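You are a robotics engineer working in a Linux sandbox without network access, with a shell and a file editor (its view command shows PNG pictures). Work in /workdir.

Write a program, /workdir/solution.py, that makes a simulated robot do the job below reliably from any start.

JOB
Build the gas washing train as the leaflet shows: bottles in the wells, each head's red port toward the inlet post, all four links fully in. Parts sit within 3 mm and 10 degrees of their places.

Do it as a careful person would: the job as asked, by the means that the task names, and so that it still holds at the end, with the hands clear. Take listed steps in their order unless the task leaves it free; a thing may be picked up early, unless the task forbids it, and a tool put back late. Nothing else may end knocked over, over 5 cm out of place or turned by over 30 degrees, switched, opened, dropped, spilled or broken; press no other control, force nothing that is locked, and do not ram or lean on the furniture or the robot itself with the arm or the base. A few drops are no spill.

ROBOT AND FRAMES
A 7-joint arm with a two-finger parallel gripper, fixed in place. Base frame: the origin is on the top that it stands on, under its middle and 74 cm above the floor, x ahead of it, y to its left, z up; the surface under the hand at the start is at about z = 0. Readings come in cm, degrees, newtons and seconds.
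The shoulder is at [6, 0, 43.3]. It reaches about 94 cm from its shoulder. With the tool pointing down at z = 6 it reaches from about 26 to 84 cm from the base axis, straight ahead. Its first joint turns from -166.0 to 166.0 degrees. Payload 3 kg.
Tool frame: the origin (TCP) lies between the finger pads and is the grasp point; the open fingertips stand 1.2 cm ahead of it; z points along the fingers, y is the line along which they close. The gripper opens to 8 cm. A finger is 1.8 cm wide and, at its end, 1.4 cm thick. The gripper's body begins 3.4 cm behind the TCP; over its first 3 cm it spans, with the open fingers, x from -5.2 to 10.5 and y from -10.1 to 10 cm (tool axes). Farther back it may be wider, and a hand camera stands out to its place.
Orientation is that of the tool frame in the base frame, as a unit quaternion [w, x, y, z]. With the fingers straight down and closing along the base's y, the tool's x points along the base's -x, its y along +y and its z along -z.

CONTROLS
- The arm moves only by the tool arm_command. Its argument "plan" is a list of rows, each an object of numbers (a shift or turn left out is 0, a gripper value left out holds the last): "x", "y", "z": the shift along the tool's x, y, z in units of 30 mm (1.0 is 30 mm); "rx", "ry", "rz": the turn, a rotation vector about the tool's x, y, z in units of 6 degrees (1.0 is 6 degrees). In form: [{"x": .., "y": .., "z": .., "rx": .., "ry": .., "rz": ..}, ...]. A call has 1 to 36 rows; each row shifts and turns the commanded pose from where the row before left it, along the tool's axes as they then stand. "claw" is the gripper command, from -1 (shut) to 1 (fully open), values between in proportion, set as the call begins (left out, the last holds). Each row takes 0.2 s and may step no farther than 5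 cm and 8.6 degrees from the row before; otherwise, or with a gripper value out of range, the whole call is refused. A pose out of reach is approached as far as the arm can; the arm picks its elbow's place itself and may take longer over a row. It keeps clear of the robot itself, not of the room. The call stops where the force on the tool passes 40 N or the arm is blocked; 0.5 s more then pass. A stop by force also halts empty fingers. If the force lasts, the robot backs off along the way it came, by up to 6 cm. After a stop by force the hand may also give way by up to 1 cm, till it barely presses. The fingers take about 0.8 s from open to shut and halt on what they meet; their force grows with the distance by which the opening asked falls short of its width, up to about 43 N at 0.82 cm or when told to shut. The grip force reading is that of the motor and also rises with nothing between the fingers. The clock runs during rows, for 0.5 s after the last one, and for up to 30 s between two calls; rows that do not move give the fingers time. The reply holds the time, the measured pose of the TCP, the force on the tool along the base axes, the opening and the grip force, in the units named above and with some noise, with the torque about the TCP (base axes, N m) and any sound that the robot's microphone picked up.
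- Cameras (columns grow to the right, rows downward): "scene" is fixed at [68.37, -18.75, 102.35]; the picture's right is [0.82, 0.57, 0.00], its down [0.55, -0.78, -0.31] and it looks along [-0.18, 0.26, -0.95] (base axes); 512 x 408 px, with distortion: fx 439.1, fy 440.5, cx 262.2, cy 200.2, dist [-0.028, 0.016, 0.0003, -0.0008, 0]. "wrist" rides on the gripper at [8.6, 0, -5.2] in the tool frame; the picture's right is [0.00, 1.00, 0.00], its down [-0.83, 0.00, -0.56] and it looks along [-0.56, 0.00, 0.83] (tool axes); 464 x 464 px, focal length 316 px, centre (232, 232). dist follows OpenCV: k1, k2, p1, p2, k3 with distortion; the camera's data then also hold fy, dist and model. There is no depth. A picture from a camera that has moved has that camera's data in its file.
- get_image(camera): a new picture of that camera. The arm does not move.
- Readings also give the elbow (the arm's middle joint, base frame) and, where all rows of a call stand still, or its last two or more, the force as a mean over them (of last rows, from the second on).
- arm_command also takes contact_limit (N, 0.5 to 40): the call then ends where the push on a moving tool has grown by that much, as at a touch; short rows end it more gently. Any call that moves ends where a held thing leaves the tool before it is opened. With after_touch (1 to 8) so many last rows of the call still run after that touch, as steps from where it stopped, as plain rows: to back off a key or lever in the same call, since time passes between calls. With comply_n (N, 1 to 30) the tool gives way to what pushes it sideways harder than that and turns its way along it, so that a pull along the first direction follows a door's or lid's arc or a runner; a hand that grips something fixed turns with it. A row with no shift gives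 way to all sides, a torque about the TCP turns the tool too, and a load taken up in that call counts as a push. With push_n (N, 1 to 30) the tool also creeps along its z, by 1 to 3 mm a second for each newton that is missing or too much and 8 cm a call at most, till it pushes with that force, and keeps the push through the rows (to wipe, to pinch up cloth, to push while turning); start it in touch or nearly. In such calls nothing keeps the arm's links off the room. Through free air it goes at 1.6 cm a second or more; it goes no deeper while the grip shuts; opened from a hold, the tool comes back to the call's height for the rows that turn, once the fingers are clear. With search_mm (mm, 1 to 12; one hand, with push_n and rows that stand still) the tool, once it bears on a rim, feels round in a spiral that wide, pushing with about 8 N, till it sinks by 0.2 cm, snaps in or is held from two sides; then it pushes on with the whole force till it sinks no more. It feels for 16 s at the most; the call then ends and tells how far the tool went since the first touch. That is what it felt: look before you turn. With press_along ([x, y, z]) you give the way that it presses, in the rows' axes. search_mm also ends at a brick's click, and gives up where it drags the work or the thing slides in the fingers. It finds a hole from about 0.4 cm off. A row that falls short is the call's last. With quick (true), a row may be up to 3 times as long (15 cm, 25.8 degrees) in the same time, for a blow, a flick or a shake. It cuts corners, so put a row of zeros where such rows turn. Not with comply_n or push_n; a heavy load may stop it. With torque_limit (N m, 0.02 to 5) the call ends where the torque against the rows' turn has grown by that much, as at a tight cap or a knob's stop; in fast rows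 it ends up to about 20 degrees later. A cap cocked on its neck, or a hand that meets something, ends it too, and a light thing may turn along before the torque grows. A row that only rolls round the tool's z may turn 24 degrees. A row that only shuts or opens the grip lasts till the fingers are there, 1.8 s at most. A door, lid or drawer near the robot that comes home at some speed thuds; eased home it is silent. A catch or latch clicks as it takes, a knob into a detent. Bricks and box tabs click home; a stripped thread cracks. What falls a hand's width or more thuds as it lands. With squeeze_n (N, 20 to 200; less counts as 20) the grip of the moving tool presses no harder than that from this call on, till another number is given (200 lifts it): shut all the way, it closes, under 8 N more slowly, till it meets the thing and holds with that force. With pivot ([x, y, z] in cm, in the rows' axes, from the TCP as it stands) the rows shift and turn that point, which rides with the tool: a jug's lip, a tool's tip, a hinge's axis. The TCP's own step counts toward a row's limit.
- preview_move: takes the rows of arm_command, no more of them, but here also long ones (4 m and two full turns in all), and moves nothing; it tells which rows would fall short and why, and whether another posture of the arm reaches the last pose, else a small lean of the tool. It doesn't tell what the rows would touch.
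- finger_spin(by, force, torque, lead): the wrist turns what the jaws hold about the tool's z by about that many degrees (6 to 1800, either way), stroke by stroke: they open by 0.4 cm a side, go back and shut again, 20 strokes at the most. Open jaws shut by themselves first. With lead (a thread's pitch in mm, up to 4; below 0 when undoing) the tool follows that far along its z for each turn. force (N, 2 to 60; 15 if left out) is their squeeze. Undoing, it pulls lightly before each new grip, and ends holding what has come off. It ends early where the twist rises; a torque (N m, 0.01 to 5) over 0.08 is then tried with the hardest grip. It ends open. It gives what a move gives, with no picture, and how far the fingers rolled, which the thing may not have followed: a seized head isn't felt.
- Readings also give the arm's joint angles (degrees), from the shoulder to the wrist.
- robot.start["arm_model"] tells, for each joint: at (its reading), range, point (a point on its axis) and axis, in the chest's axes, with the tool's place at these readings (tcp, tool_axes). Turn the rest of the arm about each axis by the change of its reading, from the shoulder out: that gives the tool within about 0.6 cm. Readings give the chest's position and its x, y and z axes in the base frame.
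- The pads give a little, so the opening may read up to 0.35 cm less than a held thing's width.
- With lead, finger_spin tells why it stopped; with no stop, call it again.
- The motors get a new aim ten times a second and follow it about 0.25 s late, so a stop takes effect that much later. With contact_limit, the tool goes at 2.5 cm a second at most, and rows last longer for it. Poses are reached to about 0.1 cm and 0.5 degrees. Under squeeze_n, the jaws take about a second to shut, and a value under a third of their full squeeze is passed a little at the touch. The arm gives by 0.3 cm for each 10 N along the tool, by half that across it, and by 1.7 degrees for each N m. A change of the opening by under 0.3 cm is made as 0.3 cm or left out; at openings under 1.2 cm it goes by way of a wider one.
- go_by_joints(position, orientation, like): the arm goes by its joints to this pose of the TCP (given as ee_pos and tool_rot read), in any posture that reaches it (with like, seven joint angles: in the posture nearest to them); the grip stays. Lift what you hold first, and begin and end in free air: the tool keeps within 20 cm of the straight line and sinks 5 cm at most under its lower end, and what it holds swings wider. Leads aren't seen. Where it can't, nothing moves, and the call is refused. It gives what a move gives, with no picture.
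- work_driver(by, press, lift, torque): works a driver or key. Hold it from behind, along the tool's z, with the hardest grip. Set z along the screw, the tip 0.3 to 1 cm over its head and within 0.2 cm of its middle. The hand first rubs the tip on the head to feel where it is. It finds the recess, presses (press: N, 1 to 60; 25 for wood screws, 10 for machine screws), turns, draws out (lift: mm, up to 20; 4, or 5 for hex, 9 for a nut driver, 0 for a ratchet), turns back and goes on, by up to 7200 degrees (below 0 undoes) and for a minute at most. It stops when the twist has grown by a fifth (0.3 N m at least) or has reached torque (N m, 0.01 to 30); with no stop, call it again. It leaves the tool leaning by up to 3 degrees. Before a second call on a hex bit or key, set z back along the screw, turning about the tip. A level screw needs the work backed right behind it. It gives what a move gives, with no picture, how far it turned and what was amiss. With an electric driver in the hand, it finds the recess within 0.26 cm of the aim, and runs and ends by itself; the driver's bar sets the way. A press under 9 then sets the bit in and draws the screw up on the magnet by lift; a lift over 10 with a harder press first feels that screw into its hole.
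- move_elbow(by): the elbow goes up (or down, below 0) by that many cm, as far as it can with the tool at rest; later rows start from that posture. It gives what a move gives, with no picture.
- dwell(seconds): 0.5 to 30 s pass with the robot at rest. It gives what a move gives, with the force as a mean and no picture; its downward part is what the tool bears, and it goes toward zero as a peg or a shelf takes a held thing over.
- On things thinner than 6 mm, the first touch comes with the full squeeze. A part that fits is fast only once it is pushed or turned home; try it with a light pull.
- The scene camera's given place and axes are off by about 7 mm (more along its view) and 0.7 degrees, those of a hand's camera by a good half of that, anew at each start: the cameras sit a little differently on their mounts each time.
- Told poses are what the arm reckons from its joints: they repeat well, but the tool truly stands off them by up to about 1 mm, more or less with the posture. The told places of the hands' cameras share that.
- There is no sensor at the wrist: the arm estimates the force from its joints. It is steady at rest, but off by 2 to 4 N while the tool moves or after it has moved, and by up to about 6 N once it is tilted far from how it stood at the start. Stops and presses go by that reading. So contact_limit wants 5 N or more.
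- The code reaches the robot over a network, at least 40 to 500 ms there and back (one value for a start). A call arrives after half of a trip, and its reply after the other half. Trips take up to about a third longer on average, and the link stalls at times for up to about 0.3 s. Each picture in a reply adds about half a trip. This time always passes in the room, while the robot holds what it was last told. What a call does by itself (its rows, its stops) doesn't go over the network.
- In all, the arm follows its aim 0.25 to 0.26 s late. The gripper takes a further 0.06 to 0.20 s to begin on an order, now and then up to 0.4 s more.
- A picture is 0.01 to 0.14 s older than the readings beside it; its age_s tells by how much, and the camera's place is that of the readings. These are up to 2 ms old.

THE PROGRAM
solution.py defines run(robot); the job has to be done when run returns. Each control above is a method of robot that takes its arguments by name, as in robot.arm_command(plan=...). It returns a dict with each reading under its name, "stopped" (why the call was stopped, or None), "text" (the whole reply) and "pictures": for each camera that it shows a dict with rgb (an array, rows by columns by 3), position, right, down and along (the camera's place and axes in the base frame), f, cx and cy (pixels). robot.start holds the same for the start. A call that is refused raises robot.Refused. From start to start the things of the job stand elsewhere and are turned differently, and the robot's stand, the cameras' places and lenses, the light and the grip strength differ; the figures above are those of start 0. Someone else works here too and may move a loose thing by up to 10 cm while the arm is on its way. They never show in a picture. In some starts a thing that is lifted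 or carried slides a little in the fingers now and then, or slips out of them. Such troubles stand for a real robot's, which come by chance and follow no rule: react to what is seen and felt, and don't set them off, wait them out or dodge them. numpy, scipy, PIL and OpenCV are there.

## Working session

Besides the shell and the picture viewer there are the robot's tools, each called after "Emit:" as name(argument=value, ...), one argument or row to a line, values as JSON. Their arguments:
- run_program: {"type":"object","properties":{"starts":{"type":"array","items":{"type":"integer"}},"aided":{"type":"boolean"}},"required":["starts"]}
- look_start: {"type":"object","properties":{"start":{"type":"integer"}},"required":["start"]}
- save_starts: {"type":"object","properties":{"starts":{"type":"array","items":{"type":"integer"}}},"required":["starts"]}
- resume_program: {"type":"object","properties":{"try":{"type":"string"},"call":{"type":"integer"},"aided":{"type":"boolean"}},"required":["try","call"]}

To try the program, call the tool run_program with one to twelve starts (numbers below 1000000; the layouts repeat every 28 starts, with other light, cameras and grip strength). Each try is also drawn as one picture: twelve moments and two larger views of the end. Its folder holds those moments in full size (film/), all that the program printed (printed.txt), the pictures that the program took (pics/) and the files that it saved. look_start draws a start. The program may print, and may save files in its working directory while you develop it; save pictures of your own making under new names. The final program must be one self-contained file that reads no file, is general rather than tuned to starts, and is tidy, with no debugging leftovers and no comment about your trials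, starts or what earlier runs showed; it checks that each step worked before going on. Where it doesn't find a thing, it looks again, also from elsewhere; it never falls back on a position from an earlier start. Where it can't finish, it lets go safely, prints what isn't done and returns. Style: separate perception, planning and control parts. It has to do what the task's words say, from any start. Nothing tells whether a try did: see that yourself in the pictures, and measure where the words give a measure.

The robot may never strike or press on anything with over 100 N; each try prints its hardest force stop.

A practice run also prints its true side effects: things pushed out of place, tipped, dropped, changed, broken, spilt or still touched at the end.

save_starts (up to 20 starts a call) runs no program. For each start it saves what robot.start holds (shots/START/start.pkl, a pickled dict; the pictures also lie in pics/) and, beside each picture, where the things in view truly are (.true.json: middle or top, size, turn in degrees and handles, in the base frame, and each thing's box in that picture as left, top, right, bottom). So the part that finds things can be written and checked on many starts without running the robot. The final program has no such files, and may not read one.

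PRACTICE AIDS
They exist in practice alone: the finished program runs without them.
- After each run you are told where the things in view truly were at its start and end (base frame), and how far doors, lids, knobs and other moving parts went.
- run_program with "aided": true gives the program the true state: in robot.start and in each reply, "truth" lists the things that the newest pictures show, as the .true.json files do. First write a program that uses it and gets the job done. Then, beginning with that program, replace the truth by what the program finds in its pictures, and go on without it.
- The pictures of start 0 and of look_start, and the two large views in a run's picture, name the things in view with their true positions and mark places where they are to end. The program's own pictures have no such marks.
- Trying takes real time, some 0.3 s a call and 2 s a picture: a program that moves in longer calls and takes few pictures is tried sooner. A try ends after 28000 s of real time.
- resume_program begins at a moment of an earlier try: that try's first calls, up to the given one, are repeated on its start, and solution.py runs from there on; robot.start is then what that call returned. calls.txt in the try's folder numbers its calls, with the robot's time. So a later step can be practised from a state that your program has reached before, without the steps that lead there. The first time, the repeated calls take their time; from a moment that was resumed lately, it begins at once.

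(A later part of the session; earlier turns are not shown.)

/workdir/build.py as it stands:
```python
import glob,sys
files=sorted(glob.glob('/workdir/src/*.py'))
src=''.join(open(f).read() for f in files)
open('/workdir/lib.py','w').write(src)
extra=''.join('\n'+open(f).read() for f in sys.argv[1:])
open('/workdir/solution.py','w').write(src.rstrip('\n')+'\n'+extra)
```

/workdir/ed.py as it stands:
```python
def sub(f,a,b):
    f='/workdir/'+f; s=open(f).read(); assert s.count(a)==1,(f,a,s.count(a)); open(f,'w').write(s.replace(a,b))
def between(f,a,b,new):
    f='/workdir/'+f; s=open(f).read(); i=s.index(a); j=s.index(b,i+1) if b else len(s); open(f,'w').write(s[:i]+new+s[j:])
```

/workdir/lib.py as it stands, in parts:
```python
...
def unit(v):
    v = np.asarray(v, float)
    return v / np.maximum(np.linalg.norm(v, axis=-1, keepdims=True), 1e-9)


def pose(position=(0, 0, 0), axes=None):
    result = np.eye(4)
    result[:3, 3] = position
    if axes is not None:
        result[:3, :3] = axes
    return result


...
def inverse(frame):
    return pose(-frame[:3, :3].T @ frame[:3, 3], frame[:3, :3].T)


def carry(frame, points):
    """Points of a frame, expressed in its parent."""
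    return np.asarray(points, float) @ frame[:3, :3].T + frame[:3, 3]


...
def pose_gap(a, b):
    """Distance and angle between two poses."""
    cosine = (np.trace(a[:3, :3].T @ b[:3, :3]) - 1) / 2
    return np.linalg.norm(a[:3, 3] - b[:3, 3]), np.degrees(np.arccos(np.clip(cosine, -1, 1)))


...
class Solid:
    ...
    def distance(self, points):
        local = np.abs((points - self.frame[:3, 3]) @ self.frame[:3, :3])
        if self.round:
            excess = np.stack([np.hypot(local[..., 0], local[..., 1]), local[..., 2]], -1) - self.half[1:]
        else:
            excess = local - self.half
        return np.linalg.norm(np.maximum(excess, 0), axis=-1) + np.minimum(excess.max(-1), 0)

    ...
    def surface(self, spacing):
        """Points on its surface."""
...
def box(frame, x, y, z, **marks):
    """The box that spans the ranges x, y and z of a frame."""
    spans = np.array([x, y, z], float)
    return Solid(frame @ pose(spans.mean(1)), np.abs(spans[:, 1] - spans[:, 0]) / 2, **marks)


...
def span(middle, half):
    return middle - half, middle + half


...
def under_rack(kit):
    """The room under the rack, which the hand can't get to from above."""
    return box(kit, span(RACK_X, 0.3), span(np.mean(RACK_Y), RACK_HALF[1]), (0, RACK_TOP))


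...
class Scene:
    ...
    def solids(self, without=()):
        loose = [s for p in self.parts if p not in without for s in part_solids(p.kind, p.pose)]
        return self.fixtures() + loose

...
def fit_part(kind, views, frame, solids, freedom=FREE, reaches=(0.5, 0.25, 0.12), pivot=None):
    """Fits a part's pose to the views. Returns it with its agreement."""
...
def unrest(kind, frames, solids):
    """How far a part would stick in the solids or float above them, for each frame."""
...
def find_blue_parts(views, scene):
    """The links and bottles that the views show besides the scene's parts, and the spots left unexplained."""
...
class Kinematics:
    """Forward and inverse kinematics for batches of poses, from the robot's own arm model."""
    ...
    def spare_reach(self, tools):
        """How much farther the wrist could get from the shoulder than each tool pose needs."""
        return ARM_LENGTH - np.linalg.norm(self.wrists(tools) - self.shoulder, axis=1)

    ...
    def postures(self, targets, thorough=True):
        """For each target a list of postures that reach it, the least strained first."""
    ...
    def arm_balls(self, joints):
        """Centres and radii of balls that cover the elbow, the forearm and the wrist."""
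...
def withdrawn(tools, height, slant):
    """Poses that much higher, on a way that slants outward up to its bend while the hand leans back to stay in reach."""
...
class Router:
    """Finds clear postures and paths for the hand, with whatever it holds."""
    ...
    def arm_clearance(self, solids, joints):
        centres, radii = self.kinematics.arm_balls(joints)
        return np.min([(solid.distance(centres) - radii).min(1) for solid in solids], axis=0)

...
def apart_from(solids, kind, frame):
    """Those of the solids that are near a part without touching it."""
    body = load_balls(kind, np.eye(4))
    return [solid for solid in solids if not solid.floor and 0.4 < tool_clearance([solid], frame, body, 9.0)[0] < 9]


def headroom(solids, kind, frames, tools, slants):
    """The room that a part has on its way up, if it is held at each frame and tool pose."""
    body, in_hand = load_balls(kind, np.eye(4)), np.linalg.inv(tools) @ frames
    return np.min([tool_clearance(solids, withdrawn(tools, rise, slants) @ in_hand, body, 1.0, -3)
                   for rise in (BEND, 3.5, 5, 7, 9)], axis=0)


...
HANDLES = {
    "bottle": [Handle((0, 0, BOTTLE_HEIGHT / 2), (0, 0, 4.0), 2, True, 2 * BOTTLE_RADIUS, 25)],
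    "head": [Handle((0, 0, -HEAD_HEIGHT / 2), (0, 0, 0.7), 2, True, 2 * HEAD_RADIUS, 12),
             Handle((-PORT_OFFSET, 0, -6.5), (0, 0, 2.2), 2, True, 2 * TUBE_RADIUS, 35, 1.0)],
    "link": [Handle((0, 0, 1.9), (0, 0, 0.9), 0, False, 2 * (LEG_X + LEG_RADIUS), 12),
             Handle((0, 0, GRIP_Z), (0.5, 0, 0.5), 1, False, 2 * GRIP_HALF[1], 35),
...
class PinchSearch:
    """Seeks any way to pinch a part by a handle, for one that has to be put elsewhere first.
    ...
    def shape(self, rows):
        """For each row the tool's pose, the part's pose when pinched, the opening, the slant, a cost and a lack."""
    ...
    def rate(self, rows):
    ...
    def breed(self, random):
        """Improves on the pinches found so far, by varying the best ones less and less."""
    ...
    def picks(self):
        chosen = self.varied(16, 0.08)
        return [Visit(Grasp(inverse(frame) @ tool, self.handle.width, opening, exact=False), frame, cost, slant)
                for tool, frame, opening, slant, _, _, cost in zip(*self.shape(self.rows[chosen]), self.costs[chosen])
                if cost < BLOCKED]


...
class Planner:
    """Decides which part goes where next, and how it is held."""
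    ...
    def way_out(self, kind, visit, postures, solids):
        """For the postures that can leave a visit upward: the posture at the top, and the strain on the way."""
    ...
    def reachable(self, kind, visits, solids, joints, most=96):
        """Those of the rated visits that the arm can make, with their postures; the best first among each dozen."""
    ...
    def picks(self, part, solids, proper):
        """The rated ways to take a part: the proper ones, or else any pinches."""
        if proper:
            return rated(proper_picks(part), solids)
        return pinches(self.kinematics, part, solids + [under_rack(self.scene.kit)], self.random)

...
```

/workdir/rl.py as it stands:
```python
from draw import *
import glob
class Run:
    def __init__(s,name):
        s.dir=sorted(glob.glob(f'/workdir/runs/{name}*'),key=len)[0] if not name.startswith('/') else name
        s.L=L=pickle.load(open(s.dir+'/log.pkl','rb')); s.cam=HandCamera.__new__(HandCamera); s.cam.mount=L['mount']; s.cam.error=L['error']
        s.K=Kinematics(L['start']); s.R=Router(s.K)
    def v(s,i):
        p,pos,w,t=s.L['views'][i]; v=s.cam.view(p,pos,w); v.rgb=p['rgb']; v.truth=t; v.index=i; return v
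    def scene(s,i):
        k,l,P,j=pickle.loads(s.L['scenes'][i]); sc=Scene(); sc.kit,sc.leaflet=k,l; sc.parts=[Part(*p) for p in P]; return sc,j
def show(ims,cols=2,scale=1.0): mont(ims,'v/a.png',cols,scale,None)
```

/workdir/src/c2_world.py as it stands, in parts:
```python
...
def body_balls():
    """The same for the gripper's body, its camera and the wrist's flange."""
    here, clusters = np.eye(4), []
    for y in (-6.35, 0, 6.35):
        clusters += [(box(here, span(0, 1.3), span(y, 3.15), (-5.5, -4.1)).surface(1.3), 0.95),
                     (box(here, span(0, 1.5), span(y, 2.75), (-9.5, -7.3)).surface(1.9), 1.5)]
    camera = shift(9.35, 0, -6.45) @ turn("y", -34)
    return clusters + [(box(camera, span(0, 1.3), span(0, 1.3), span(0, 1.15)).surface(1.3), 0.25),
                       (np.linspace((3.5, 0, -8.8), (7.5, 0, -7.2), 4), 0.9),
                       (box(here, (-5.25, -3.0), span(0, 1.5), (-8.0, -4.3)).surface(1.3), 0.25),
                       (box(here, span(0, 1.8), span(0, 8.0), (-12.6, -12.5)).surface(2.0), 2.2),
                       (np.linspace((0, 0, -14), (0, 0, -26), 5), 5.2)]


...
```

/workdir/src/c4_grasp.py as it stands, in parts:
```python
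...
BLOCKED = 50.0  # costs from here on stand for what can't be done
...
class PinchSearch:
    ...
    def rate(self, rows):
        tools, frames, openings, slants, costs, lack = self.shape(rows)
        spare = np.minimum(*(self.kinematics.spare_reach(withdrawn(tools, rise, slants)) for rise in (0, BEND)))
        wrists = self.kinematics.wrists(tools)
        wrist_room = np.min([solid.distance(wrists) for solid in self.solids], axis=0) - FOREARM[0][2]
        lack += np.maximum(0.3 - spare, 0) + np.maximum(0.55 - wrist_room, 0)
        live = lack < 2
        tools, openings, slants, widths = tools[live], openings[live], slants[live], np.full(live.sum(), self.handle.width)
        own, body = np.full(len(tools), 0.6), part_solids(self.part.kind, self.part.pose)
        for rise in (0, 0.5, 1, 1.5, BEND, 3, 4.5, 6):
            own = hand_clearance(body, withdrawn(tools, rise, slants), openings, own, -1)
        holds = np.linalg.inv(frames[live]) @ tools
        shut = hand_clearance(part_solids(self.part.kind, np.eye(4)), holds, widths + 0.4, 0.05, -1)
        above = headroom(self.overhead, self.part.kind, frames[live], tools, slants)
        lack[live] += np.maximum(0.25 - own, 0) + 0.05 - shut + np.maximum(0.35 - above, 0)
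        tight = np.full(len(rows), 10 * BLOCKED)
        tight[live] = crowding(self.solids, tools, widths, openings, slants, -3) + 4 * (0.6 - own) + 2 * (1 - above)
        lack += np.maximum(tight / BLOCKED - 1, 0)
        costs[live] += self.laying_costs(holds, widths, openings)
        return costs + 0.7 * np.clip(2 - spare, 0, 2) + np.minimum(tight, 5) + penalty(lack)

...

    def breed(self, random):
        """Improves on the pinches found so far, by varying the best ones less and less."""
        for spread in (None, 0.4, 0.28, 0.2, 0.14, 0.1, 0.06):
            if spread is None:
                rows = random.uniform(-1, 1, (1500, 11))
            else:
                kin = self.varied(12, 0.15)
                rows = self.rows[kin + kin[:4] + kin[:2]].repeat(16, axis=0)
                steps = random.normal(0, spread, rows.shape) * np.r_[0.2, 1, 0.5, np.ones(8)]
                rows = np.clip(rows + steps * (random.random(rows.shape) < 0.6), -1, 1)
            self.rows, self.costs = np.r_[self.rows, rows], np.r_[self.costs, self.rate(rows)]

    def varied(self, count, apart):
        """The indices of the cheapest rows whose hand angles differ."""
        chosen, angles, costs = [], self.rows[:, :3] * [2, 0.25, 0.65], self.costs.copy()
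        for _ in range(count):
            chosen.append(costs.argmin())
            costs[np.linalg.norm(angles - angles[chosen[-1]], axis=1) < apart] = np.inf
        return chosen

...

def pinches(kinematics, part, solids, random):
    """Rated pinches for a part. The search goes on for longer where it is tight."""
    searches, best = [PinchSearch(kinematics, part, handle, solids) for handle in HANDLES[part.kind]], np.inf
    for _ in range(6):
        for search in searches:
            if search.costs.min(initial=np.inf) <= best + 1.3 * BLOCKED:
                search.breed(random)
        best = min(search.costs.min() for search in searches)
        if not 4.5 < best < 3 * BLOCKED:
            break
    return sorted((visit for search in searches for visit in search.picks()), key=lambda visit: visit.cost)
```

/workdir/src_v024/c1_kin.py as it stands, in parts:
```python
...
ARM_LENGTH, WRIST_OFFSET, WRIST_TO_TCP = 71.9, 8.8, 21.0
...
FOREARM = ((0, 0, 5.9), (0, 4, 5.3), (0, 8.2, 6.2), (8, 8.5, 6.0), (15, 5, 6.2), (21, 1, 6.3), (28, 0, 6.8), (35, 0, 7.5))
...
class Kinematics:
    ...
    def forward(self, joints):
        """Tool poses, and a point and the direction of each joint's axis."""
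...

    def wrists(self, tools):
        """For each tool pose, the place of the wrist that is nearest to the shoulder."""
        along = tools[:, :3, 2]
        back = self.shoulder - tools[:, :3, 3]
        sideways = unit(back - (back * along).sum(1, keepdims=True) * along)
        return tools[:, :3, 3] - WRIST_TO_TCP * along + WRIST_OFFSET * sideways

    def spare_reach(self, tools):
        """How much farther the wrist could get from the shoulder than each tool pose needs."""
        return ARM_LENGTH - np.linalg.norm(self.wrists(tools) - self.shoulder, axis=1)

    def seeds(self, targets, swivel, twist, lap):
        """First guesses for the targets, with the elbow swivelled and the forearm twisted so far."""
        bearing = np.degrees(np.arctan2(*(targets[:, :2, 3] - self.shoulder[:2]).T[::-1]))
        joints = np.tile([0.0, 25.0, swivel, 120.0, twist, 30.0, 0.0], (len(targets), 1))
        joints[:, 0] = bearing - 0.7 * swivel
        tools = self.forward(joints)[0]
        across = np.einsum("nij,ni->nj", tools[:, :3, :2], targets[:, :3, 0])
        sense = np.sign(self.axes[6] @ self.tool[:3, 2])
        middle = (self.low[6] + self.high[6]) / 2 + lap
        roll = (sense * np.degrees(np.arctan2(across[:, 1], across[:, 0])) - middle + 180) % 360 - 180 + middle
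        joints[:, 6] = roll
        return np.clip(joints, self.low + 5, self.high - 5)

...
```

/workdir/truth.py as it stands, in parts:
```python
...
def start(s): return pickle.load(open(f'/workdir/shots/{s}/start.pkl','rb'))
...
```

```bash
cd /workdir && cat > p1.py <<'E'
from ed import *
sub('src/c2_world.py','(box(here, (-5.25, -3.0), span(0, 1.5), (-8.0, -4.3)).surface(1.3), 0.25),',
'''(box(here, (-5.05, -3.0), span(0, 1.5), (-7.0, -4.3)).surface(1.0), 0.25),
                       (box(here, (-5.05, -3.0), span(0, 1.5), (-8.1, -7.6)).surface(0.55), 0.25),''')
E
python3 p1.py && python3 build.py && cat > t38.py <<'E'
from truth import *
import sys,time
np.set_printoptions(precision=2,suppress=True)
s=int(sys.argv[1]); sc,q=pickle.load(open(f'scenes/stuck{s}.pkl','rb')); sc.suspects=[]
K=Kinematics(start(s)); R=Router(K); p=[p for p in sc.parts if not p.seated][0]
sol=sc.solids(without=[p])
for seed in range(int(sys.argv[2])):
    P=Planner(R,sc); P.random=np.random.default_rng(seed); t0=time.time()
    V=P.picks(p,sol,False); W=list(itertools.islice(P.reachable(p.kind,V,sol,q),3))
    print(s,seed,len(V),[round(v.cost,1) for v in V[:3]],'%.0fs'%(time.time()-t0),end=' ')
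    if W:
        v=W[0]; t=inverse(sc.kit)@v.tool; print('c%.1f w%.1f o%.1f sl %.2f'%(v.cost,v.grasp.width,v.grasp.opening,v.slant),t[:3,3],t[:3,2],t[:3,0],'swing %.0f'%pose_gap(v.frame,p.pose)[1],end='')
    print(flush=True)
E
ls scenes | grep stuck; export OMP_NUM_THREADS=1; (python3 t38.py 1 6 > o1.txt 2>&1 & python3 t38.py 13 6 > o2.txt 2>&1; wait); cat o1.txt o2.txt
```

```text
stuck1.pkl
stuck13.pkl
stuck17.pkl
stuck20.pkl
stuck23.pkl
stuck24.pkl
stuck7.pkl
stuck9.pkl
1 0 0 [] 24s 
1 1 2 [np.float64(6.8), np.float64(10.0)] 19s c10.7 w1.8 o4.8 sl 1.20 [32.65  1.43  2.02] [ 0.39 -0.01 -0.92] [ 0.92 -0.02  0.39] swing 11
1 2 1 [np.float64(7.0)] 15s 
1 3 1 [np.float64(10.5)] 21s c11.4 w1.8 o7.7 sl 0.97 [32.72  1.2   1.6 ] [ 0.38 -0.01 -0.93] [ 0.93 -0.03  0.38] swing 10
1 4 0 [] 30s 
1 5 2 [np.float64(8.1), np.float64(10.7)] 14s c11.8 w1.8 o7.9 sl 0.66 [33.55  0.08  1.97] [ 0.38  0.12 -0.92] [0.91 0.12 0.4 ] swing 21
13 0 4 [np.float64(10.6), np.float64(10.8), np.float64(12.8)] 18s c11.2 w0.6 o4.0 sl 1.29 [32.81  5.83  2.08] [ 0.41  0.01 -0.91] [0.91 0.02 0.41] swing 44
13 1 2 [np.float64(10.8), np.float64(11.2)] 32s c11.5 w0.6 o3.3 sl 1.19 [32.85  5.87  2.05] [ 0.4   0.03 -0.92] [0.91 0.1  0.4 ] swing 39
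13 2 4 [np.float64(10.5), np.float64(10.8), np.float64(12.2)] 18s c11.4 w0.6 o3.3 sl 1.31 [32.6   5.46  2.05] [ 0.4   0.01 -0.92] [0.92 0.04 0.4 ] swing 42
13 3 2 [np.float64(11.0), np.float64(12.4)] 23s c11.6 w0.6 o4.0 sl 1.33 [32.47  5.5   1.91] [ 0.39  0.01 -0.92] [0.92 0.02 0.39] swing 44
13 4 2 [np.float64(10.8), np.float64(13.6)] 22s c11.4 w0.6 o4.0 sl 1.36 [32.5   5.58  1.98] [ 0.39  0.01 -0.92] [0.92 0.01 0.39] swing 44
13 5 3 [np.float64(10.7), np.float64(11.1), np.float64(11.4)] 17s c11.4 w0.6 o3.3 sl 1.26 [32.82  5.57  2.  ] [ 0.4   0.01 -0.91] [0.91 0.02 0.4 ] swing 43
```

```bash
cd /workdir && cat > t39.py <<'E'
from truth import *
import sys,time
np.set_printoptions(precision=2,suppress=True)
s=int(sys.argv[1]); sc,q=pickle.load(open(f'scenes/stuck{s}.pkl','rb')); sc.suspects=[]
K=Kinematics(start(s)); R=Router(K); p=[p for p in sc.parts if not p.seated][0]
sol=sc.solids(without=[p]); P=Planner(R,sc)
def polish(S,random,gens=25,n=120):
    for g in range(gens):
        elite=S.rows[np.argsort(S.costs)[:40]]
        a,b,c=random.integers(0,[[8],[40],[40]],(3,n))
        rows=np.clip(elite[a]+random.uniform(0.3,1.0,(n,1))*(elite[b]-elite[c])+random.normal(0,0.01,(n,11)),-1,1)
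        S.rows,S.costs=np.r_[S.rows,rows],np.r_[S.costs,S.rate(rows)]
for seed in range(3):
  rnd=np.random.default_rng(seed)
  for hi,h in enumerate(HANDLES['link']):
    S=PinchSearch(K,p,h,sol+[under_rack(sc.kit)]); t0=time.time(); S.breed(rnd); c0=S.costs.min(); t1=time.time()
    polish(S,rnd); c1=S.costs.min(); t2=time.time()
    V=S.picks(); W=list(itertools.islice(P.reachable(p.kind,V,sol,q),1)) if V else []
    i=S.costs.argmin(); T,F,o,sl,c,lack=S.shape(S.rows[i:i+1]); t=inverse(sc.kit)@T[0]
    print(s,seed,hi,'%.1f -> %.1f'%(c0,c1),'%.1fs %.1fs'%(t1-t0,t2-t1),t[:3,3],t[:3,2],t[:3,0],'o%.1f sl%.2f'%(o[0],sl[0]),'ok %.1f'%W[0].cost if W else '',flush=True)
E
export OMP_NUM_THREADS=1; (python3 t39.py 1 > o1.txt 2>&1 & python3 t39.py 13 > o2.txt 2>&1; wait); cat o1.txt o2.txt
```

```text
1 0 0 237.1 -> 217.9 1.0s 3.2s [30.42  0.61  2.4 ] [ 0.12  0.47 -0.87] [-0.36 -0.8  -0.48] o7.9 sl0.00 
1 0 1 291.8 -> 277.3 1.4s 3.4s [33.16  3.06  2.02] [ 0.39  0.09 -0.92] [-0.  -1.  -0.1] o3.2 sl0.00 
1 0 2 9.5 -> 7.1 1.6s 3.4s [33.42  0.58  1.74] [ 0.4   0.01 -0.92] [ 0.92 -0.04  0.4 ] o6.7 sl0.72 
1 0 3 125.8 -> 107.3 1.5s 3.0s [34.05  0.35  1.86] [ 0.43  0.16 -0.89] [0.88 0.16 0.45] o7.3 sl0.00 
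1 0 4 114.6 -> 109.6 1.8s 3.2s [31.33  0.05  2.61] [ 0.19  0.31 -0.93] [0.93 0.25 0.27] o4.4 sl0.00 
1 1 0 199.6 -> 189.4 0.9s 3.5s [30.29  0.1   2.31] [ 0.17  0.69 -0.7 ] [0.35 0.62 0.7 ] o7.9 sl0.00 
1 1 1 257.8 -> 233.0 1.2s 2.6s [32.73  3.69  3.03] [ 0.3   0.38 -0.88] [ 0.95 -0.13  0.27] o7.3 sl0.00 
1 1 2 9.9 -> 7.1 1.5s 3.7s [32.97  1.07  1.85] [ 0.39 -0.   -0.92] [ 0.92 -0.03  0.39] o7.9 sl0.95 
1 1 3 129.5 -> 109.5 1.5s 3.3s [34.62 -3.83  1.62] [ 0.45  0.08 -0.89] [0.88 0.16 0.46] o7.3 sl0.10 
1 1 4 113.0 -> 110.4 1.8s 3.1s [30.79  1.49  3.04] [ 0.14  0.32 -0.94] [0.94 0.25 0.23] o7.9 sl0.00 
1 2 0 204.3 -> 195.8 1.0s 3.5s [30.45  0.12  2.4 ] [ 0.18  0.7  -0.69] [0.3  0.63 0.72] o7.9 sl0.00 
1 2 1 289.3 -> 278.3 1.4s 3.6s [32.87  3.32  2.  ] [ 0.4  -0.04 -0.91] [ 0.11  0.99 -0.  ] o5.8 sl0.00 
1 2 2 8.1 -> 6.8 1.6s 3.6s [33.34  0.75  1.78] [ 0.4  -0.01 -0.92] [ 0.92 -0.    0.4 ] o6.3 sl0.77 ok 12.9
1 2 3 115.3 -> 107.1 1.6s 3.3s [34.01  0.49  1.87] [ 0.42  0.16 -0.89] [0.88 0.16 0.45] o7.2 sl0.00 
1 2 4 114.5 -> 107.1 1.9s 3.2s [31.68 -2.03  2.47] [ 0.18  0.21 -0.96] [0.92 0.31 0.24] o7.7 sl0.14 
13 0 0 115.7 -> 109.2 1.7s 3.4s [30.85  7.24  2.9 ] [ 0.16  0.3  -0.94] [0.79 0.53 0.3 ] o7.9 sl0.00 
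13 0 1 268.7 -> 247.4 1.4s 3.0s [29.63  4.72  3.04] [ 0.07  0.41 -0.91] [ 0.99 -0.12  0.02] o5.5 sl1.23 
13 0 2 130.2 -> 125.2 2.0s 3.7s [28.15  4.43  2.53] [ 0.01 -0.   -1.  ] [ 0.68 -0.74  0.01] o6.5 sl0.00 
13 0 3 105.4 -> 102.2 2.1s 3.4s [30.81  6.85  2.63] [ 0.18  0.07 -0.98] [0.92 0.34 0.19] o7.1 sl0.00 
13 0 4 72.8 -> 10.5 1.8s 3.3s [32.69  5.73  2.28] [ 0.42  0.   -0.91] [0.91 0.   0.42] o3.7 sl1.28 
13 1 0 124.8 -> 114.3 1.7s 3.6s [29.72  7.29  2.9 ] [ 0.1   0.16 -0.98] [0.82 0.54 0.17] o7.9 sl0.00 
13 1 1 257.6 -> 225.8 1.4s 2.9s [28.66  6.21  3.59] [ 0.    0.39 -0.92] [-1.   -0.01 -0.01] o7.9 sl0.00 
13 1 2 132.3 -> 129.4 2.1s 3.5s [29.24  4.63  2.79] [ 0.07 -0.01 -1.  ] [-0.79  0.61 -0.07] o5.4 sl0.03 
13 1 3 102.0 -> 97.8 2.1s 3.4s [30.63  6.4   2.62] [ 0.17  0.05 -0.98] [0.93 0.32 0.18] o6.8 sl0.79 
13 1 4 67.5 -> 10.6 2.0s 3.7s [32.83  5.84  2.02] [ 0.42  0.   -0.91] [0.91 0.02 0.42] o3.6 sl1.03 ok 11.7
13 2 0 127.4 -> 125.5 1.9s 3.9s [29.15  5.2   2.63] [ 0.07  0.06 -1.  ] [0.75 0.65 0.09] o6.2 sl0.09 
13 2 1 257.9 -> 226.2 1.3s 2.8s [28.55  6.19  3.54] [-0.    0.37 -0.93] [-1.   -0.03 -0.01] o7.9 sl0.00 
13 2 2 129.2 -> 124.6 2.0s 3.9s [28.03  4.15  2.49] [ 0. -0. -1.] [ 0.7  -0.72  0.  ] o5.5 sl0.00 
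13 2 3 105.5 -> 102.0 2.2s 3.4s [30.78  6.97  2.64] [ 0.19  0.06 -0.98] [0.92 0.34 0.2 ] o7.9 sl0.00 
13 2 4 13.8 -> 10.8 1.8s 3.3s [32.6   5.6   1.99] [ 0.4   0.01 -0.92] [0.92 0.01 0.4 ] o3.7 sl1.25 ok 11.4
```

```bash
cd /workdir && cat > t40.py <<'E'
from truth import *
import sys,time
np.set_printoptions(precision=2,suppress=True)
s=int(sys.argv[1]); sc,q=pickle.load(open(f'scenes/stuck{s}.pkl','rb')); sc.suspects=[]
K=Kinematics(start(s)); R=Router(K); p=[p for p in sc.parts if not p.seated][0]
sol=sc.solids(without=[p]); P=Planner(R,sc)
def polish(S,random,gens=25,n=120):
    for g in range(gens):
        elite=S.rows[np.argsort(S.costs)[:40]]
        a,b,c=random.integers(0,[[8],[40],[40]],(3,n))
        rows=np.clip(elite[a]+random.uniform(0.3,1.0,(n,1))*(elite[b]-elite[c])+random.normal(0,0.01,(n,11)),-1,1)
        S.rows,S.costs=np.r_[S.rows,rows],np.r_[S.costs,S.rate(rows)]
for seed in range(3):
    rnd=np.random.default_rng(seed); h=HANDLES['link'][int(sys.argv[2])]
    S=PinchSearch(K,p,h,sol+[under_rack(sc.kit)]); S.breed(rnd); polish(S,rnd)
    v=S.picks()[0]; po=K.postures([v.tool])[0]
    print(s,'c%.1f'%v.cost,'spare',K.spare_reach(np.array([withdrawn(v.tool,r,v.slant) for r in (0,1,2,3.5)])),'post',len(po),'head',headroom(apart_from(sol,'link',v.frame),'link',v.frame,v.tool,v.slant))
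    for x in po:
        c,r=K.arm_balls(x); print('  ',x.round(),R.arm_clearance(sol,x),len(P.way_out('link',v,[x],sol)))
        for so in sol:
            d=(so.distance(c)-r)[0]
            if d.min()<1.0: print('     ',carry(inverse(sc.kit),so.frame[:3,3]).round(1),so.half.round(1),'ball',d.argmin(),carry(inverse(sc.kit),c[0,d.argmin()]).round(1),'%.2f'%d.min())
E
export OMP_NUM_THREADS=1; (python3 t40.py 1 2 > o1.txt 2>&1 & python3 t40.py 13 4 > o2.txt 2>&1; wait); cat o1.txt o2.txt
```

```text
1 c7.2 spare [0.31 0.33 0.32 0.83] post 1 head [1.]
   [  11.   93.   -4.   34.   -3.   30. -163.] [0.28] 0
      [11.2  0.  11.8] [1.7 1.7 1. ] ball 3 [16.4  2.  16.8] 0.28
      [ 8.4  0.  15.2] [1.1 0.6 0.9] ball 5 [ 9.   5.3 21.1] 0.83
1 c6.7 spare [0.44 0.39 0.31 0.82] post 1 head [1.]
   [  12.   91.   -4.   37.   -4.   29. -163.] [0.4] 0
      [11.2  0.  11.8] [1.7 1.7 1. ] ball 3 [16.2  2.4 17. ] 0.40
1 c6.7 spare [0.31 0.33 0.33 0.84] post 1 head [1.]
   [  12.   93.   -4.   34.   -3.   30. -165.] [0.38] 0
      [11.2  0.  11.8] [1.7 1.7 1. ] ball 3 [16.4  2.4 16.8] 0.38
13 c10.7 spare [0.95 0.68 0.32 0.85] post 1 head [1.]
   [  11.   87.   -2.   44.   -3.   25. -169.] [0.67] 1
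      [11.2  0.  11.8] [1.7 1.7 1. ] ball 2 [16.7  3.1 17.5] 0.67
13 c10.7 spare [1.12 0.97 0.77 1.3 ] post 1 head [1.]
   [  12.   87.   -4.   45.   -5.   24. -164.] [0.39] 0
      [11.2  0.  11.8] [1.7 1.7 1. ] ball 2 [16.4  3.3 17.2] 0.39
13 c10.9 spare [0.74 0.61 0.42 0.94] post 1 head [1.]
   [  11.   89.   -2.   41.   -2.   28. -172.] [0.94] 1
      [11.2  0.  11.8] [1.7 1.7 1. ] ball 2 [17.   3.2 17.6] 0.94
```

```bash
cd /workdir && cat > p1.py <<'E'
from ed import *
between('src/c1_kin.py','    def wrists(self, tools):','    def seeds(','''    def wrists(self, tools):
        """For each tool pose, the place of the wrist that is nearest to the shoulder, and the wrist's axis."""
        along = tools[:, :3, 2]
        back = self.shoulder - tools[:, :3, 3]
        sideways = unit(back - (back * along).sum(1, keepdims=True) * along)
        return tools[:, :3, 3] - WRIST_TO_TCP * along + WRIST_OFFSET * sideways, np.cross(along, sideways)

    def spare_reach(self, tools):
        """How much farther the wrist could get from the shoulder than each tool pose needs."""
        return ARM_LENGTH - np.linalg.norm(self.wrists(tools)[0] - self.shoulder, axis=1)

    def wrist_room(self, solids, tools):
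        """For each tool pose, roughly the distance of the wrist from the solids."""
        wrists, axes = self.wrists(tools)
        return np.min([solid.distance(wrists + aside * axes) - radius
                       for solid in solids for back, aside, radius in FOREARM if back == 0], axis=0)

''')
sub('src/c4_grasp.py','''        wrists = self.kinematics.wrists(tools)
        wrist_room = np.min([solid.distance(wrists) for solid in self.solids], axis=0) - FOREARM[0][2]
        lack += np.maximum(0.3 - spare, 0) + np.maximum(0.55 - wrist_room, 0)
''','''        lack += np.maximum(0.3 - spare, 0) + np.maximum(0.7 - self.kinematics.wrist_room(self.solids, tools), 0)
''')
E
cat ed.py; python3 p1.py; python3 build.py; sed -n '/def wrists/,/def seeds/p' src/c1_kin.py | tail -8; cat > t41.py <<'E'
from truth import *
np.set_printoptions(precision=2,suppress=True)
K=Kinematics(start(1))
for q in ([11,93,-4,34,-3,30,-163],[11,87,-2,44,-3,25,-169],[0,20,0,120,0,40,0]):
    T,P,A=K.forward(np.array(q,float)); w,a=K.wrists(T); print(P[0,5],w,A[0,5],a)
E
python3 t41.py
```

```text
def sub(f,a,b):
    f='/workdir/'+f; s=open(f).read(); assert s.count(a)==1,(f,a,s.count(a)); open(f,'w').write(s.replace(a,b))
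def between(f,a,b,new):
    f='/workdir/'+f; s=open(f).read(); i=s.index(a); j=s.index(b,i+1) if b else len(s); open(f,'w').write(s[:i]+new+s[j:])

    def wrist_room(self, solids, tools):
        """For each tool pose, roughly the distance of the wrist from the solids."""
        wrists, axes = self.wrists(tools)
        return np.min([solid.distance(wrists + aside * axes) - radius
                       for solid in solids for back, aside, radius in FOREARM if back == 0], axis=0)

    def seeds(self, targets, swivel, twist, lap):
[71.85 11.15 16.97] [[71.7  11.29 17.23]] [-0.22  0.97 -0.11] [[-0.21  0.97 -0.1 ]]
[71.36 11.65 17.8 ] [[71.2  11.83 18.06]] [-0.22  0.97 -0.07] [[-0.2   0.98 -0.07]]
[55.57 -0.02 46.09] [[55.56 -0.02 46.39]] [ 0.  1. -0.] [[ 0.  1. -0.]]
```

```bash
cd /workdir && sed -i 's/np.maximum(0.7 - self.kinematics.wrist_room/np.maximum(0.85 - self.kinematics.wrist_room/' src/c4_grasp.py && python3 build.py && export OMP_NUM_THREADS=1; (python3 t40.py 1 2 > o1.txt 2>&1 & python3 t40.py 13 4 > o2.txt 2>&1; wait); cat o1.txt o2.txt
```

```text
1 c7.3 spare [0.38 0.37 0.33 0.84] post 1 head [1.]
   [  11.   92.   -2.   35.   -2.   30. -166.] [0.8] 1
      [11.2  0.  11.8] [1.7 1.7 1. ] ball 2 [17.4 -1.7 17.6] 0.80
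Traceback (most recent call last):
  File "/workdir/t40.py", line 16, in <module>
    v=S.picks()[0]; po=K.postures([v.tool])[0]
      ~~~~~~~~~^^^
IndexError: list index out of range
13 c10.7 spare [0.93 0.67 0.32 0.84] post 1 head [1.]
   [  12.   88.   -3.   44.   -4.   26. -166.] [0.7] 1
      [11.2  0.  11.8] [1.7 1.7 1. ] ball 2 [16.7  3.2 17.5] 0.70
13 c10.7 spare [1.02 0.76 0.4  0.93] post 1 head [1.]
   [  12.   87.   -3.   45.   -4.   26. -165.] [0.7] 1
      [11.2  0.  11.8] [1.7 1.7 1. ] ball 2 [16.6  3.2 17.5] 0.70
13 c11.1 spare [0.92 0.78 0.58 1.1 ] post 1 head [1.]
   [  11.   87.   -2.   43.   -3.   27. -168.] [0.75] 1
      [11.2  0.  11.8] [1.7 1.7 1. ] ball 2 [16.8  2.9 17.6] 0.75
```

```bash
cd /workdir && head -12 runs/025_start41/calls.txt | tail -3; tail -32 runs/025_start41/calls.txt | head -5; cat > t42.py <<'E'
from rl import *
r=Run('021_start41'); k=r.L['kit']
w,x,y,z=[-0.005, 0.972, 0.027, 0.233]
base=pose([88.03, 14.75, 3.27],Rotation.from_quat([x,y,z,w]).as_matrix()); R=withdrawn(base,-1.0,1.5)
for p in ((33.56,6.03,3.18),): print(r.K.spare_reach(base[None]))
for p in ((33.9,5.9,2.8),(33.9,5.9,2.0),(33.67,5.98,2.54),(33.61,5.98,3.3)):
    print(p,r.K.spare_reach(pose(carry(k,p),R[:3,:3])[None]))
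E
python3 t42.py
```

```text
10 14.1 s go_by_joints
11 16.3 s go_by_joints
12 16.3 s get_image
308 467.8 s arm_command
309 468.9 s dwell
310 469.6 s arm_command
311 470.8 s dwell
312 471.6 s arm_command
[1.17]
(33.9, 5.9, 2.8) [0.06]
(33.9, 5.9, 2.0) [-0.22]
(33.67, 5.98, 2.54) [0.17]
(33.61, 5.98, 3.3) [0.48]
```

```bash
cd /workdir && cat > p1.py <<'E'
from ed import *
between('src/c4_grasp.py','    def breed(self, random):','    def varied(','''    def add(self, rows):
        rows = np.clip(rows, -1, 1)
        self.rows, self.costs = np.r_[self.rows, rows], np.r_[self.costs, self.rate(rows)]

    def breed(self, random):
        """Seeks widely, then varies the best pinches less and less."""
        self.add(random.uniform(-1, 1, (1500, 11)))
        for spread in (0.4, 0.28, 0.2, 0.14, 0.1, 0.06):
            kin = self.varied(12, 0.15)
            rows = self.rows[kin + kin[:4] + kin[:2]].repeat(16, axis=0)
            steps = random.normal(0, spread, rows.shape) * np.r_[0.2, 1, 0.5, np.ones(8)]
            self.add(rows + steps * (random.random(rows.shape) < 0.6))

    def polish(self, random):
        """Varies the best pinches by their own differences, which run along a narrow gap."""
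        for _ in range(25):
            best = self.rows[np.argsort(self.costs)[:60]]
            first, second, third = best[random.integers(0, [[15], [60], [60]], (3, 120))]
            self.add(first + random.uniform(0.3, 1.4, (120, 1)) * (second - third) + random.normal(0, 0.01, first.shape))

''')
between('src/c4_grasp.py','def pinches(',None,'''def pinches(kinematics, part, solids, random):
    """Rated pinches for a part. The search goes on for longer where it is tight."""
    searches, best = [PinchSearch(kinematics, part, handle, solids) for handle in HANDLES[part.kind]], np.inf
    for attempt in range(5):
        for search in searches:
            if search.costs.min(initial=np.inf) <= best + 1.3 * BLOCKED:
                search.breed(random)
        leader = min(searches, key=lambda search: search.costs.min())
        if not 4.5 < leader.costs.min() < 3 * BLOCKED:
            break
        leader.polish(random)
        best = leader.costs.min()
        if attempt and best < BLOCKED:
            break
    return sorted((visit for search in searches for visit in search.picks()), key=lambda visit: visit.cost)
''')
sub('src/c4_grasp.py','np.maximum(0.3 - spare, 0)','np.maximum(0.27 - spare, 0)')
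E
python3 p1.py; python3 build.py; sed -i 's/    P=Planner(R,sc); P.random/    p.pose=p0@nudge(np.random.default_rng(seed).normal(0,1,6)*[.05,.05,.05,.7,.7,.7])\n    P=Planner(R,sc); P.random/; s/^sol=sc.solids(without=\[p\])/sol=sc.solids(without=[p]); p0=p.pose.copy()/' t38.py;  export OMP_NUM_THREADS=1; (python3 t38.py 1 10 > o1.txt 2>&1 & python3 t38.py 13 10 > o2.txt 2>&1; wait); cat o1.txt o2.txt | sed 's/np.float64//g'
```

```text
1 0 2 [(8.0), (10.8)] 19s c8.8 w1.8 o7.9 sl 1.03 [33.01  0.31  1.92] [ 0.38  0.02 -0.93] [ 0.93 -0.01  0.38] swing 12
1 1 2 [(6.8), (9.5)] 15s c8.1 w1.8 o7.1 sl 0.69 [33.49  0.59  1.8 ] [ 0.39  0.02 -0.92] [ 0.92 -0.03  0.39] swing 11
1 2 2 [(6.8), (7.9)] 15s c8.2 w1.8 o7.4 sl 0.71 [33.33  0.83  1.82] [ 0.39  0.01 -0.92] [ 0.92 -0.03  0.39] swing 10
1 3 2 [(8.1), (9.5)] 15s c9.3 w1.8 o7.9 sl 0.76 [33.27  0.42  1.79] [ 0.38 -0.   -0.92] [0.92 0.   0.38] swing 12
1 4 2 [(7.2), (7.9)] 14s c8.4 w1.8 o7.9 sl 0.74 [33.31  0.91  1.81] [ 0.38  0.03 -0.92] [ 0.92 -0.04  0.38] swing 13
1 5 2 [(7.3), (9.4)] 16s c8.5 w1.8 o7.0 sl 0.80 [33.21  0.57  1.74] [ 0.38  0.01 -0.92] [ 0.92 -0.02  0.38] swing 11
1 6 2 [(7.0), (7.7)] 19s c8.2 w1.8 o6.8 sl 0.74 [33.46  0.46  1.93] [ 0.39 -0.   -0.92] [ 0.92 -0.03  0.39] swing 10
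1 7 4 [(6.7), (7.9), (11.4)] 16s c8.1 w1.8 o7.8 sl 0.70 [33.37  1.04  1.83] [ 0.39  0.03 -0.92] [ 0.92 -0.04  0.39] swing 12
1 8 1 [(8.3)] 16s c9.5 w1.8 o7.9 sl 0.74 [33.42  1.    1.99] [ 0.39  0.02 -0.92] [ 0.92 -0.02  0.39] swing 14
1 9 2 [(6.8), (8.7)] 15s c8.1 w1.8 o7.3 sl 0.77 [33.26  0.88  1.79] [ 0.39  0.01 -0.92] [ 0.92 -0.03  0.39] swing 10
13 0 3 [(10.7), (11.2), (14.9)] 18s c11.4 w0.6 o3.9 sl 1.35 [32.71  5.61  2.08] [ 0.41 -0.   -0.91] [ 0.91 -0.    0.41] swing 45
13 1 3 [(10.6), (12.6), (12.9)] 23s c11.2 w0.6 o4.5 sl 1.22 [32.73  5.78  2.02] [ 0.41 -0.01 -0.91] [0.91 0.   0.41] swing 46
13 2 3 [(10.6), (11.1), (13.5)] 18s c11.2 w0.6 o4.4 sl 1.30 [32.66  5.86  2.1 ] [ 0.41 -0.02 -0.91] [ 0.91 -0.    0.41] swing 47
13 3 3 [(10.2), (10.5), (11.3)] 17s c10.8 w0.6 o4.0 sl 1.28 [32.71  5.71  2.01] [ 0.41  0.   -0.91] [0.91 0.01 0.41] swing 44
13 4 1 [(10.5)] 17s c11.1 w0.6 o4.6 sl 1.37 [32.45  5.77  2.08] [ 0.4   0.   -0.92] [0.92 0.   0.4 ] swing 44
13 5 2 [(10.8), (11.3)] 18s c11.4 w0.6 o3.4 sl 1.33 [32.56  5.37  1.92] [ 0.39  0.01 -0.92] [0.92 0.02 0.39] swing 45
13 6 5 [(10.4), (11.0), (11.2)] 18s c11.0 w0.6 o4.6 sl 1.26 [32.71  5.9   2.08] [ 0.41 -0.   -0.91] [0.91 0.02 0.41] swing 44
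13 7 3 [(10.6), (12.3), (18.8)] 18s c11.4 w0.6 o4.2 sl 1.06 [32.65  5.78  1.69] [ 0.38  0.02 -0.92] [0.92 0.04 0.38] swing 42
13 8 1 [(14.0)] 20s 
13 9 2 [(10.4), (10.9)] 16s c11.0 w0.6 o4.5 sl 1.34 [32.59  5.91  2.05] [ 0.4   0.02 -0.92] [0.92 0.02 0.4 ] swing 44
```

```bash
cd /workdir && sed -n '/ 426.1/,/ 594.5.*MOVE/p' runs/021_start29/dev.txt | cut -c1-170 | grep -v "^.*    \(head\|link\)" | head -40; cat > t43.py <<'E'
from rl import *
import lib
np.set_printoptions(precision=2,suppress=True)
r=Run('021_start29'); sc,q=r.scene(6)
bad=[p for p in sc.parts if p.kind=='bottle' and carry(inverse(sc.kit),p.pose[:3,3])[0]<-45][0]; sc.parts.remove(bad)
V=[r.v(i) for i in range(55,67)]
for v in V: print(v.index,[ (t['centre'],t['tilt']) for t in (v.truth or []) if 'bottle' in t['name'] and t['centre'][0]<22 and 'gas' in t['name']])
def bf(kind,views,guesses,solids):
    for g in guesses:
        f,(m,l)=fit_part(kind,views,g,solids); print(kind,g[:3,3],'->',f[:3,3],f[:3,2],'%.2f %.2f'%(m,l),unrest(kind,f[None],solids))
    return old(kind,views,guesses,solids)
old=lib.best_fit; lib.best_fit=bf
P,S=lib.find_blue_parts(V,sc); print([(p.kind,p.pose[:3,3]) for p in P])
E
python3 t43.py
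```

```text
 426.1 #230   stop: stopped in row 4: the force on the tool changed by as much as was aske F [2.3, 1.1, -0.6] w 3.07 at [20.26, 19.99, 13.31]
 426.1 #230 TROUBLE something was touched on the way
 427.2 #231   stop: stopped in row 2: the force on the tool changed by as much as was aske F [2.3, 1.5, -1.5] w 3.07 at [20.32, 20.03, 13.25]
 427.2 #231   forget bottle (-32.32 6.50 14.21 t91.4 y0.4)
 428.9 #232   POSTURE [23, -4, 4, 142, 19, 76, 13] got [16, -4, 11, 142, 19, 76, 13]
 433.2 #236   POSTURE [-8, -4, -1, 144, -4, 82, -8] got [-2, -4, -7, 144, -4, 82, -8]
 435.0 #238   forget bottle (-48.06 6.16 3.40 t103.1 y-176.1)
 447.0 #245 STOCK 67 views; missing []
 447.0 #245     bottle (-4.49 -15.57 1.00 t0.0 y-5.4) level
 447.0 #245     bottle (-48.17 7.11 2.10 t95.0 y177.8) 
 447.0 #245 MOVE 6 bottle (-48.17 7.11 2.10 t95.0 y177.8) PARK (-28.22 -8.85 2.60 t90.0 y60.0) PINCH w3.2 lean 42/37 cost 4.4 1.3 cpu 7
 461.2 #249   confirm v67 bottle HIDDEN [0. 0.] d [0. 0. 0.] (-48.17 7.11 2.10 t95.0 y177.8) ERR[-6.95  0.28  0.11] tt90
 466.0 #251   confirm v68 bottle HIDDEN [0. 0.] d [0. 0. 0.] (-48.17 7.11 2.10 t95.0 y177.8) ERR[-6.95  0.28  0.11] tt90
 468.4 #253   stop: stopped in row 2: the force on the tool changed by as much as was aske F [2.0, 0.1, 0.7] w 5.55 at [16.45, 22.11, 4.66]
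 469.4 #254   stop: stopped in row 2: the force on the tool changed by as much as was aske F [-0.1, 0.3, 0.6] w 5.55 at [16.45, 22.14, 4.64]
 469.4 #254   forget bottle (-48.17 7.11 2.10 t95.0 y177.8)
 469.4 #254 TROUBLE the hand met something on its way to the bottle
 475.4 #258   POSTURE [23, -4, 4, 142, 19, 76, 13] got [16, -4, 11, 142, 19, 76, 13]
 479.7 #262   POSTURE [-8, -4, -1, 144, -4, 82, -8] got [-2, -4, -7, 144, -4, 82, -8]
 481.5 #264   forget bottle (-48.26 5.64 2.55 t98.8 y-173.9)
 481.5 #264   POSTURE [19, 3, -3, 151, -76, 28, -91] got [10, 3, 6, 151, -76, 28, -90]
 493.8 #270   POSTURE [82, 7, 23, 163, -58, 49, -70] got [76, 7, 29, 163, -58, 50, -70]
 498.7 #274 STOCK 75 views; missing []
 498.7 #274     bottle (-4.49 -15.57 1.00 t0.0 y-5.4) level
 498.7 #274     bottle (-48.22 6.60 3.05 t101.2 y-179.7) 
 498.7 #274 MOVE 7 bottle (-48.22 6.60 3.05 t101.2 y-179.7) PARK (-28.22 -8.85 2.60 t90.0 y60.0) PINCH w3.2 lean 48/36 cost 4.3 1.3 cpu 6
 514.8 #279   confirm v75 bottle HIDDEN [0.   0.18] d [0. 0. 0.] (-48.22 6.60 3.05 t101.2 y-179.7) ERR[-6.97  0.05  0.6 ] tt90
 519.6 #281   confirm v76 bottle HIDDEN [0. 0.] d [0. 0. 0.] (-48.22 6.60 3.05 t101.2 y-179.7) ERR[-6.97  0.05  0.6 ] tt90
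 523.3 #283   stop: stopped in row 8: the force on the tool changed by as much as was aske F [0.4, 2.1, -0.1] w 7.25 at [14.88, 20.52, 2.0]
 526.4 #284   stop: stopped in row 11: the force on the tool changed by as much as was ask F [-0.1, 1.2, -1.3] w 7.25 at [14.94, 20.52, 1.93]
 526.4 #284   forget bottle (-48.22 6.60 3.05 t101.2 y-179.7)
 526.4 #284 TROUBLE the hand met something on its way to the bottle
 542.7 #296   forget bottle (-48.67 7.36 3.10 t99.9 y175.3)
 559.3 #304   POSTURE [-1, 1, 5, 146, 24, 39, -78] got [8, 1, -4, 146, 24, 39, -78]
 564.0 #308   POSTURE [34, 4, 5, 132, -37, 50, -54] got [27, 4, 11, 132, -38, 51, -53]
 594.5 #329 STOCK 95 views; missing []
 594.5 #329     bottle (-4.49 -15.57 1.00 t0.0 y-5.4) level
 594.5 #329     bottle (-33.69 5.07 1.19 t88.4 y165.7) 
 594.5 #329 MOVE 8 bottle (-33.69 5.07 1.19 t88.4 y165.7) PARK (-23.65 -3.78 2.60 t90.0 y30.0) PINCH w3.2 lean 42/41 cost 2.5 2.3 cpu 7
55 []
56 []
57 []
58 []
59 [([18.5, 20.0, 12.8], 126)]
60 [([18.4, 20.1, 12.8], 124)]
61 [([17.6, 20.3, 1.6], 90)]
62 [([17.6, 20.3, 1.6], 90)]
63 [([17.6, 20.3, 1.6], 90)]
64 [([17.6, 20.3, 1.6], 90)]
65 [([17.6, 20.3, 1.6], 90)]
66 [([17.6, 20.3, 1.6], 90)]
bottle [28.7   7.22  0.  ] -> [28.7   7.22  0.  ] [0. 0. 1.] 0.00 0.00 [0.99]
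bottle [33.45  3.74  1.6 ] -> [33.54  3.84  1.24] [-0.73  0.68  0.07] 0.04 0.12 [0.94]
bottle [22.63 14.56  1.6 ] -> [22.72 14.63  1.47] [ 0.69 -0.72  0.05] 0.04 0.14 [0.91]
bottle [29.37  4.36  0.  ] -> [29.37  4.36  0.  ] [0. 0. 1.] 0.00 0.00 [0.99]
bottle [33.56  0.32  1.6 ] -> [33.46  0.24  1.71] [-0.71  0.7  -0.08] 0.06 0.16 [0.95]
bottle [22.74 11.14  1.6 ] -> [22.87 11.19  1.57] [ 0.67 -0.74  0.04] 0.07 0.16 [0.83]
bottle [29.01  4.21  0.  ] -> [29.01  4.21  0.  ] [0. 0. 1.] 0.00 0.00 [0.99]
bottle [33.59  0.3   1.6 ] -> [33.53  0.28  2.  ] [-0.71  0.7  -0.13] 0.04 0.13 [0.92]
bottle [22.77 11.12  1.6 ] -> [22.89 11.2   1.54] [ 0.67 -0.74  0.03] 0.06 0.15 [0.96]
bottle [28.99  7.1   0.  ] -> [28.99  7.1   0.  ] [0. 0. 1.] 0.00 0.00 [0.99]
bottle [33.55  3.81  1.6 ] -> [33.62  3.85  1.7 ] [-0.72  0.69 -0.03] 0.03 0.11 [0.98]
bottle [22.73 14.63  1.6 ] -> [22.68 14.54  1.73] [ 0.72 -0.69 -0.04] 0.06 0.15 [0.96]
bottle [15.69 19.86  1.  ] -> [15.65 20.17  1.1 ] [ 0.02 -0.02  1.  ] 0.04 0.26 [0.34]
bottle [ 6.13 20.23  1.6 ] -> [ 6.11 20.07  1.  ] [ 1.    0.04 -0.  ] 0.43 0.20 [0.61]
bottle [21.43 20.23  1.6 ] -> [21.5  20.35  2.12] [-0.99 -0.   -0.15] 0.41 0.48 [0.68]
bottle [15.71 19.82  1.  ] -> [15.59 20.23  1.09] [ 0.02 -0.03  1.  ] 0.03 0.33 [0.36]
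bottle [ 5.87 20.47  1.6 ] -> [ 5.94 20.62  1.94] [ 0.99 -0.02 -0.14] 0.35 0.24 [0.82]
bottle [21.17 20.47  1.6 ] -> [21.15 20.44  1.94] [-1.   -0.02 -0.09] 0.04 0.52 [0.38]
bottle [15.92 19.79  0.  ] -> [15.93 19.85  0.32] [ 0.03 -0.    1.  ] 0.03 0.33 [0.02]
bottle [ 6.04 20.35  1.6 ] -> [ 5.99 20.81  1.61] [ 0.99 -0.04 -0.09] 0.41 0.15 [0.75]
bottle [21.34 20.35  1.6 ] -> [21.52 20.36  2.05] [-0.99 -0.   -0.13] 0.40 0.47 [0.59]
bottle [13.57 22.58 -0.  ] -> [13.4  22.68  0.1 ] [-0.02 -0.02  1.  ] 0.03 0.36 [1.64]
bottle [ 6.02 20.21  1.6 ] -> [ 6.03 19.78  1.83] [ 0.99  0.07 -0.12] 0.45 0.38 [0.73]
bottle [21.32 20.21  1.6 ] -> [21.51 20.36  1.91] [-0.99 -0.   -0.12] 0.43 0.47 [0.68]
bottle [15.72 19.86  1.  ] -> [15.58 20.31  1.07] [ 0.01 -0.05  1.  ] 0.04 0.36 [0.43]
bottle [ 6.07 20.24  1.6 ] -> [ 6.11 19.84  2.23] [ 0.99  0.06 -0.16] 0.47 0.34 [0.67]
bottle [21.37 20.24  1.6 ] -> [21.51 20.34  1.93] [-0.99  0.   -0.12] 0.42 0.48 [0.66]
bottle [15.28 17.82 -0.  ] -> [15.32 17.5  -0.1 ] [-0.03  0.05  1.  ] 0.08 0.24 [1.06]
bottle [ 5.9  20.23  1.6 ] -> [ 6.   19.82  1.65] [ 0.99  0.07 -0.1 ] 0.40 0.34 [0.77]
bottle [21.2  20.23  1.6 ] -> [21.22 20.41  1.94] [-0.99 -0.01 -0.12] 0.03 0.41 [0.61]
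bottle [15.74 19.89  1.  ] -> [15.65 20.3   1.18] [ 0.02 -0.04  1.  ] 0.03 0.38 [0.3]
bottle [ 6.06 20.32  1.6 ] -> [ 6.06 20.27  1.7 ] [ 1.    0.02 -0.1 ] 0.48 0.23 [0.69]
bottle [21.36 20.32  1.6 ] -> [21.52 20.36  2.08] [-0.99 -0.   -0.13] 0.41 0.47 [0.58]
[]
```

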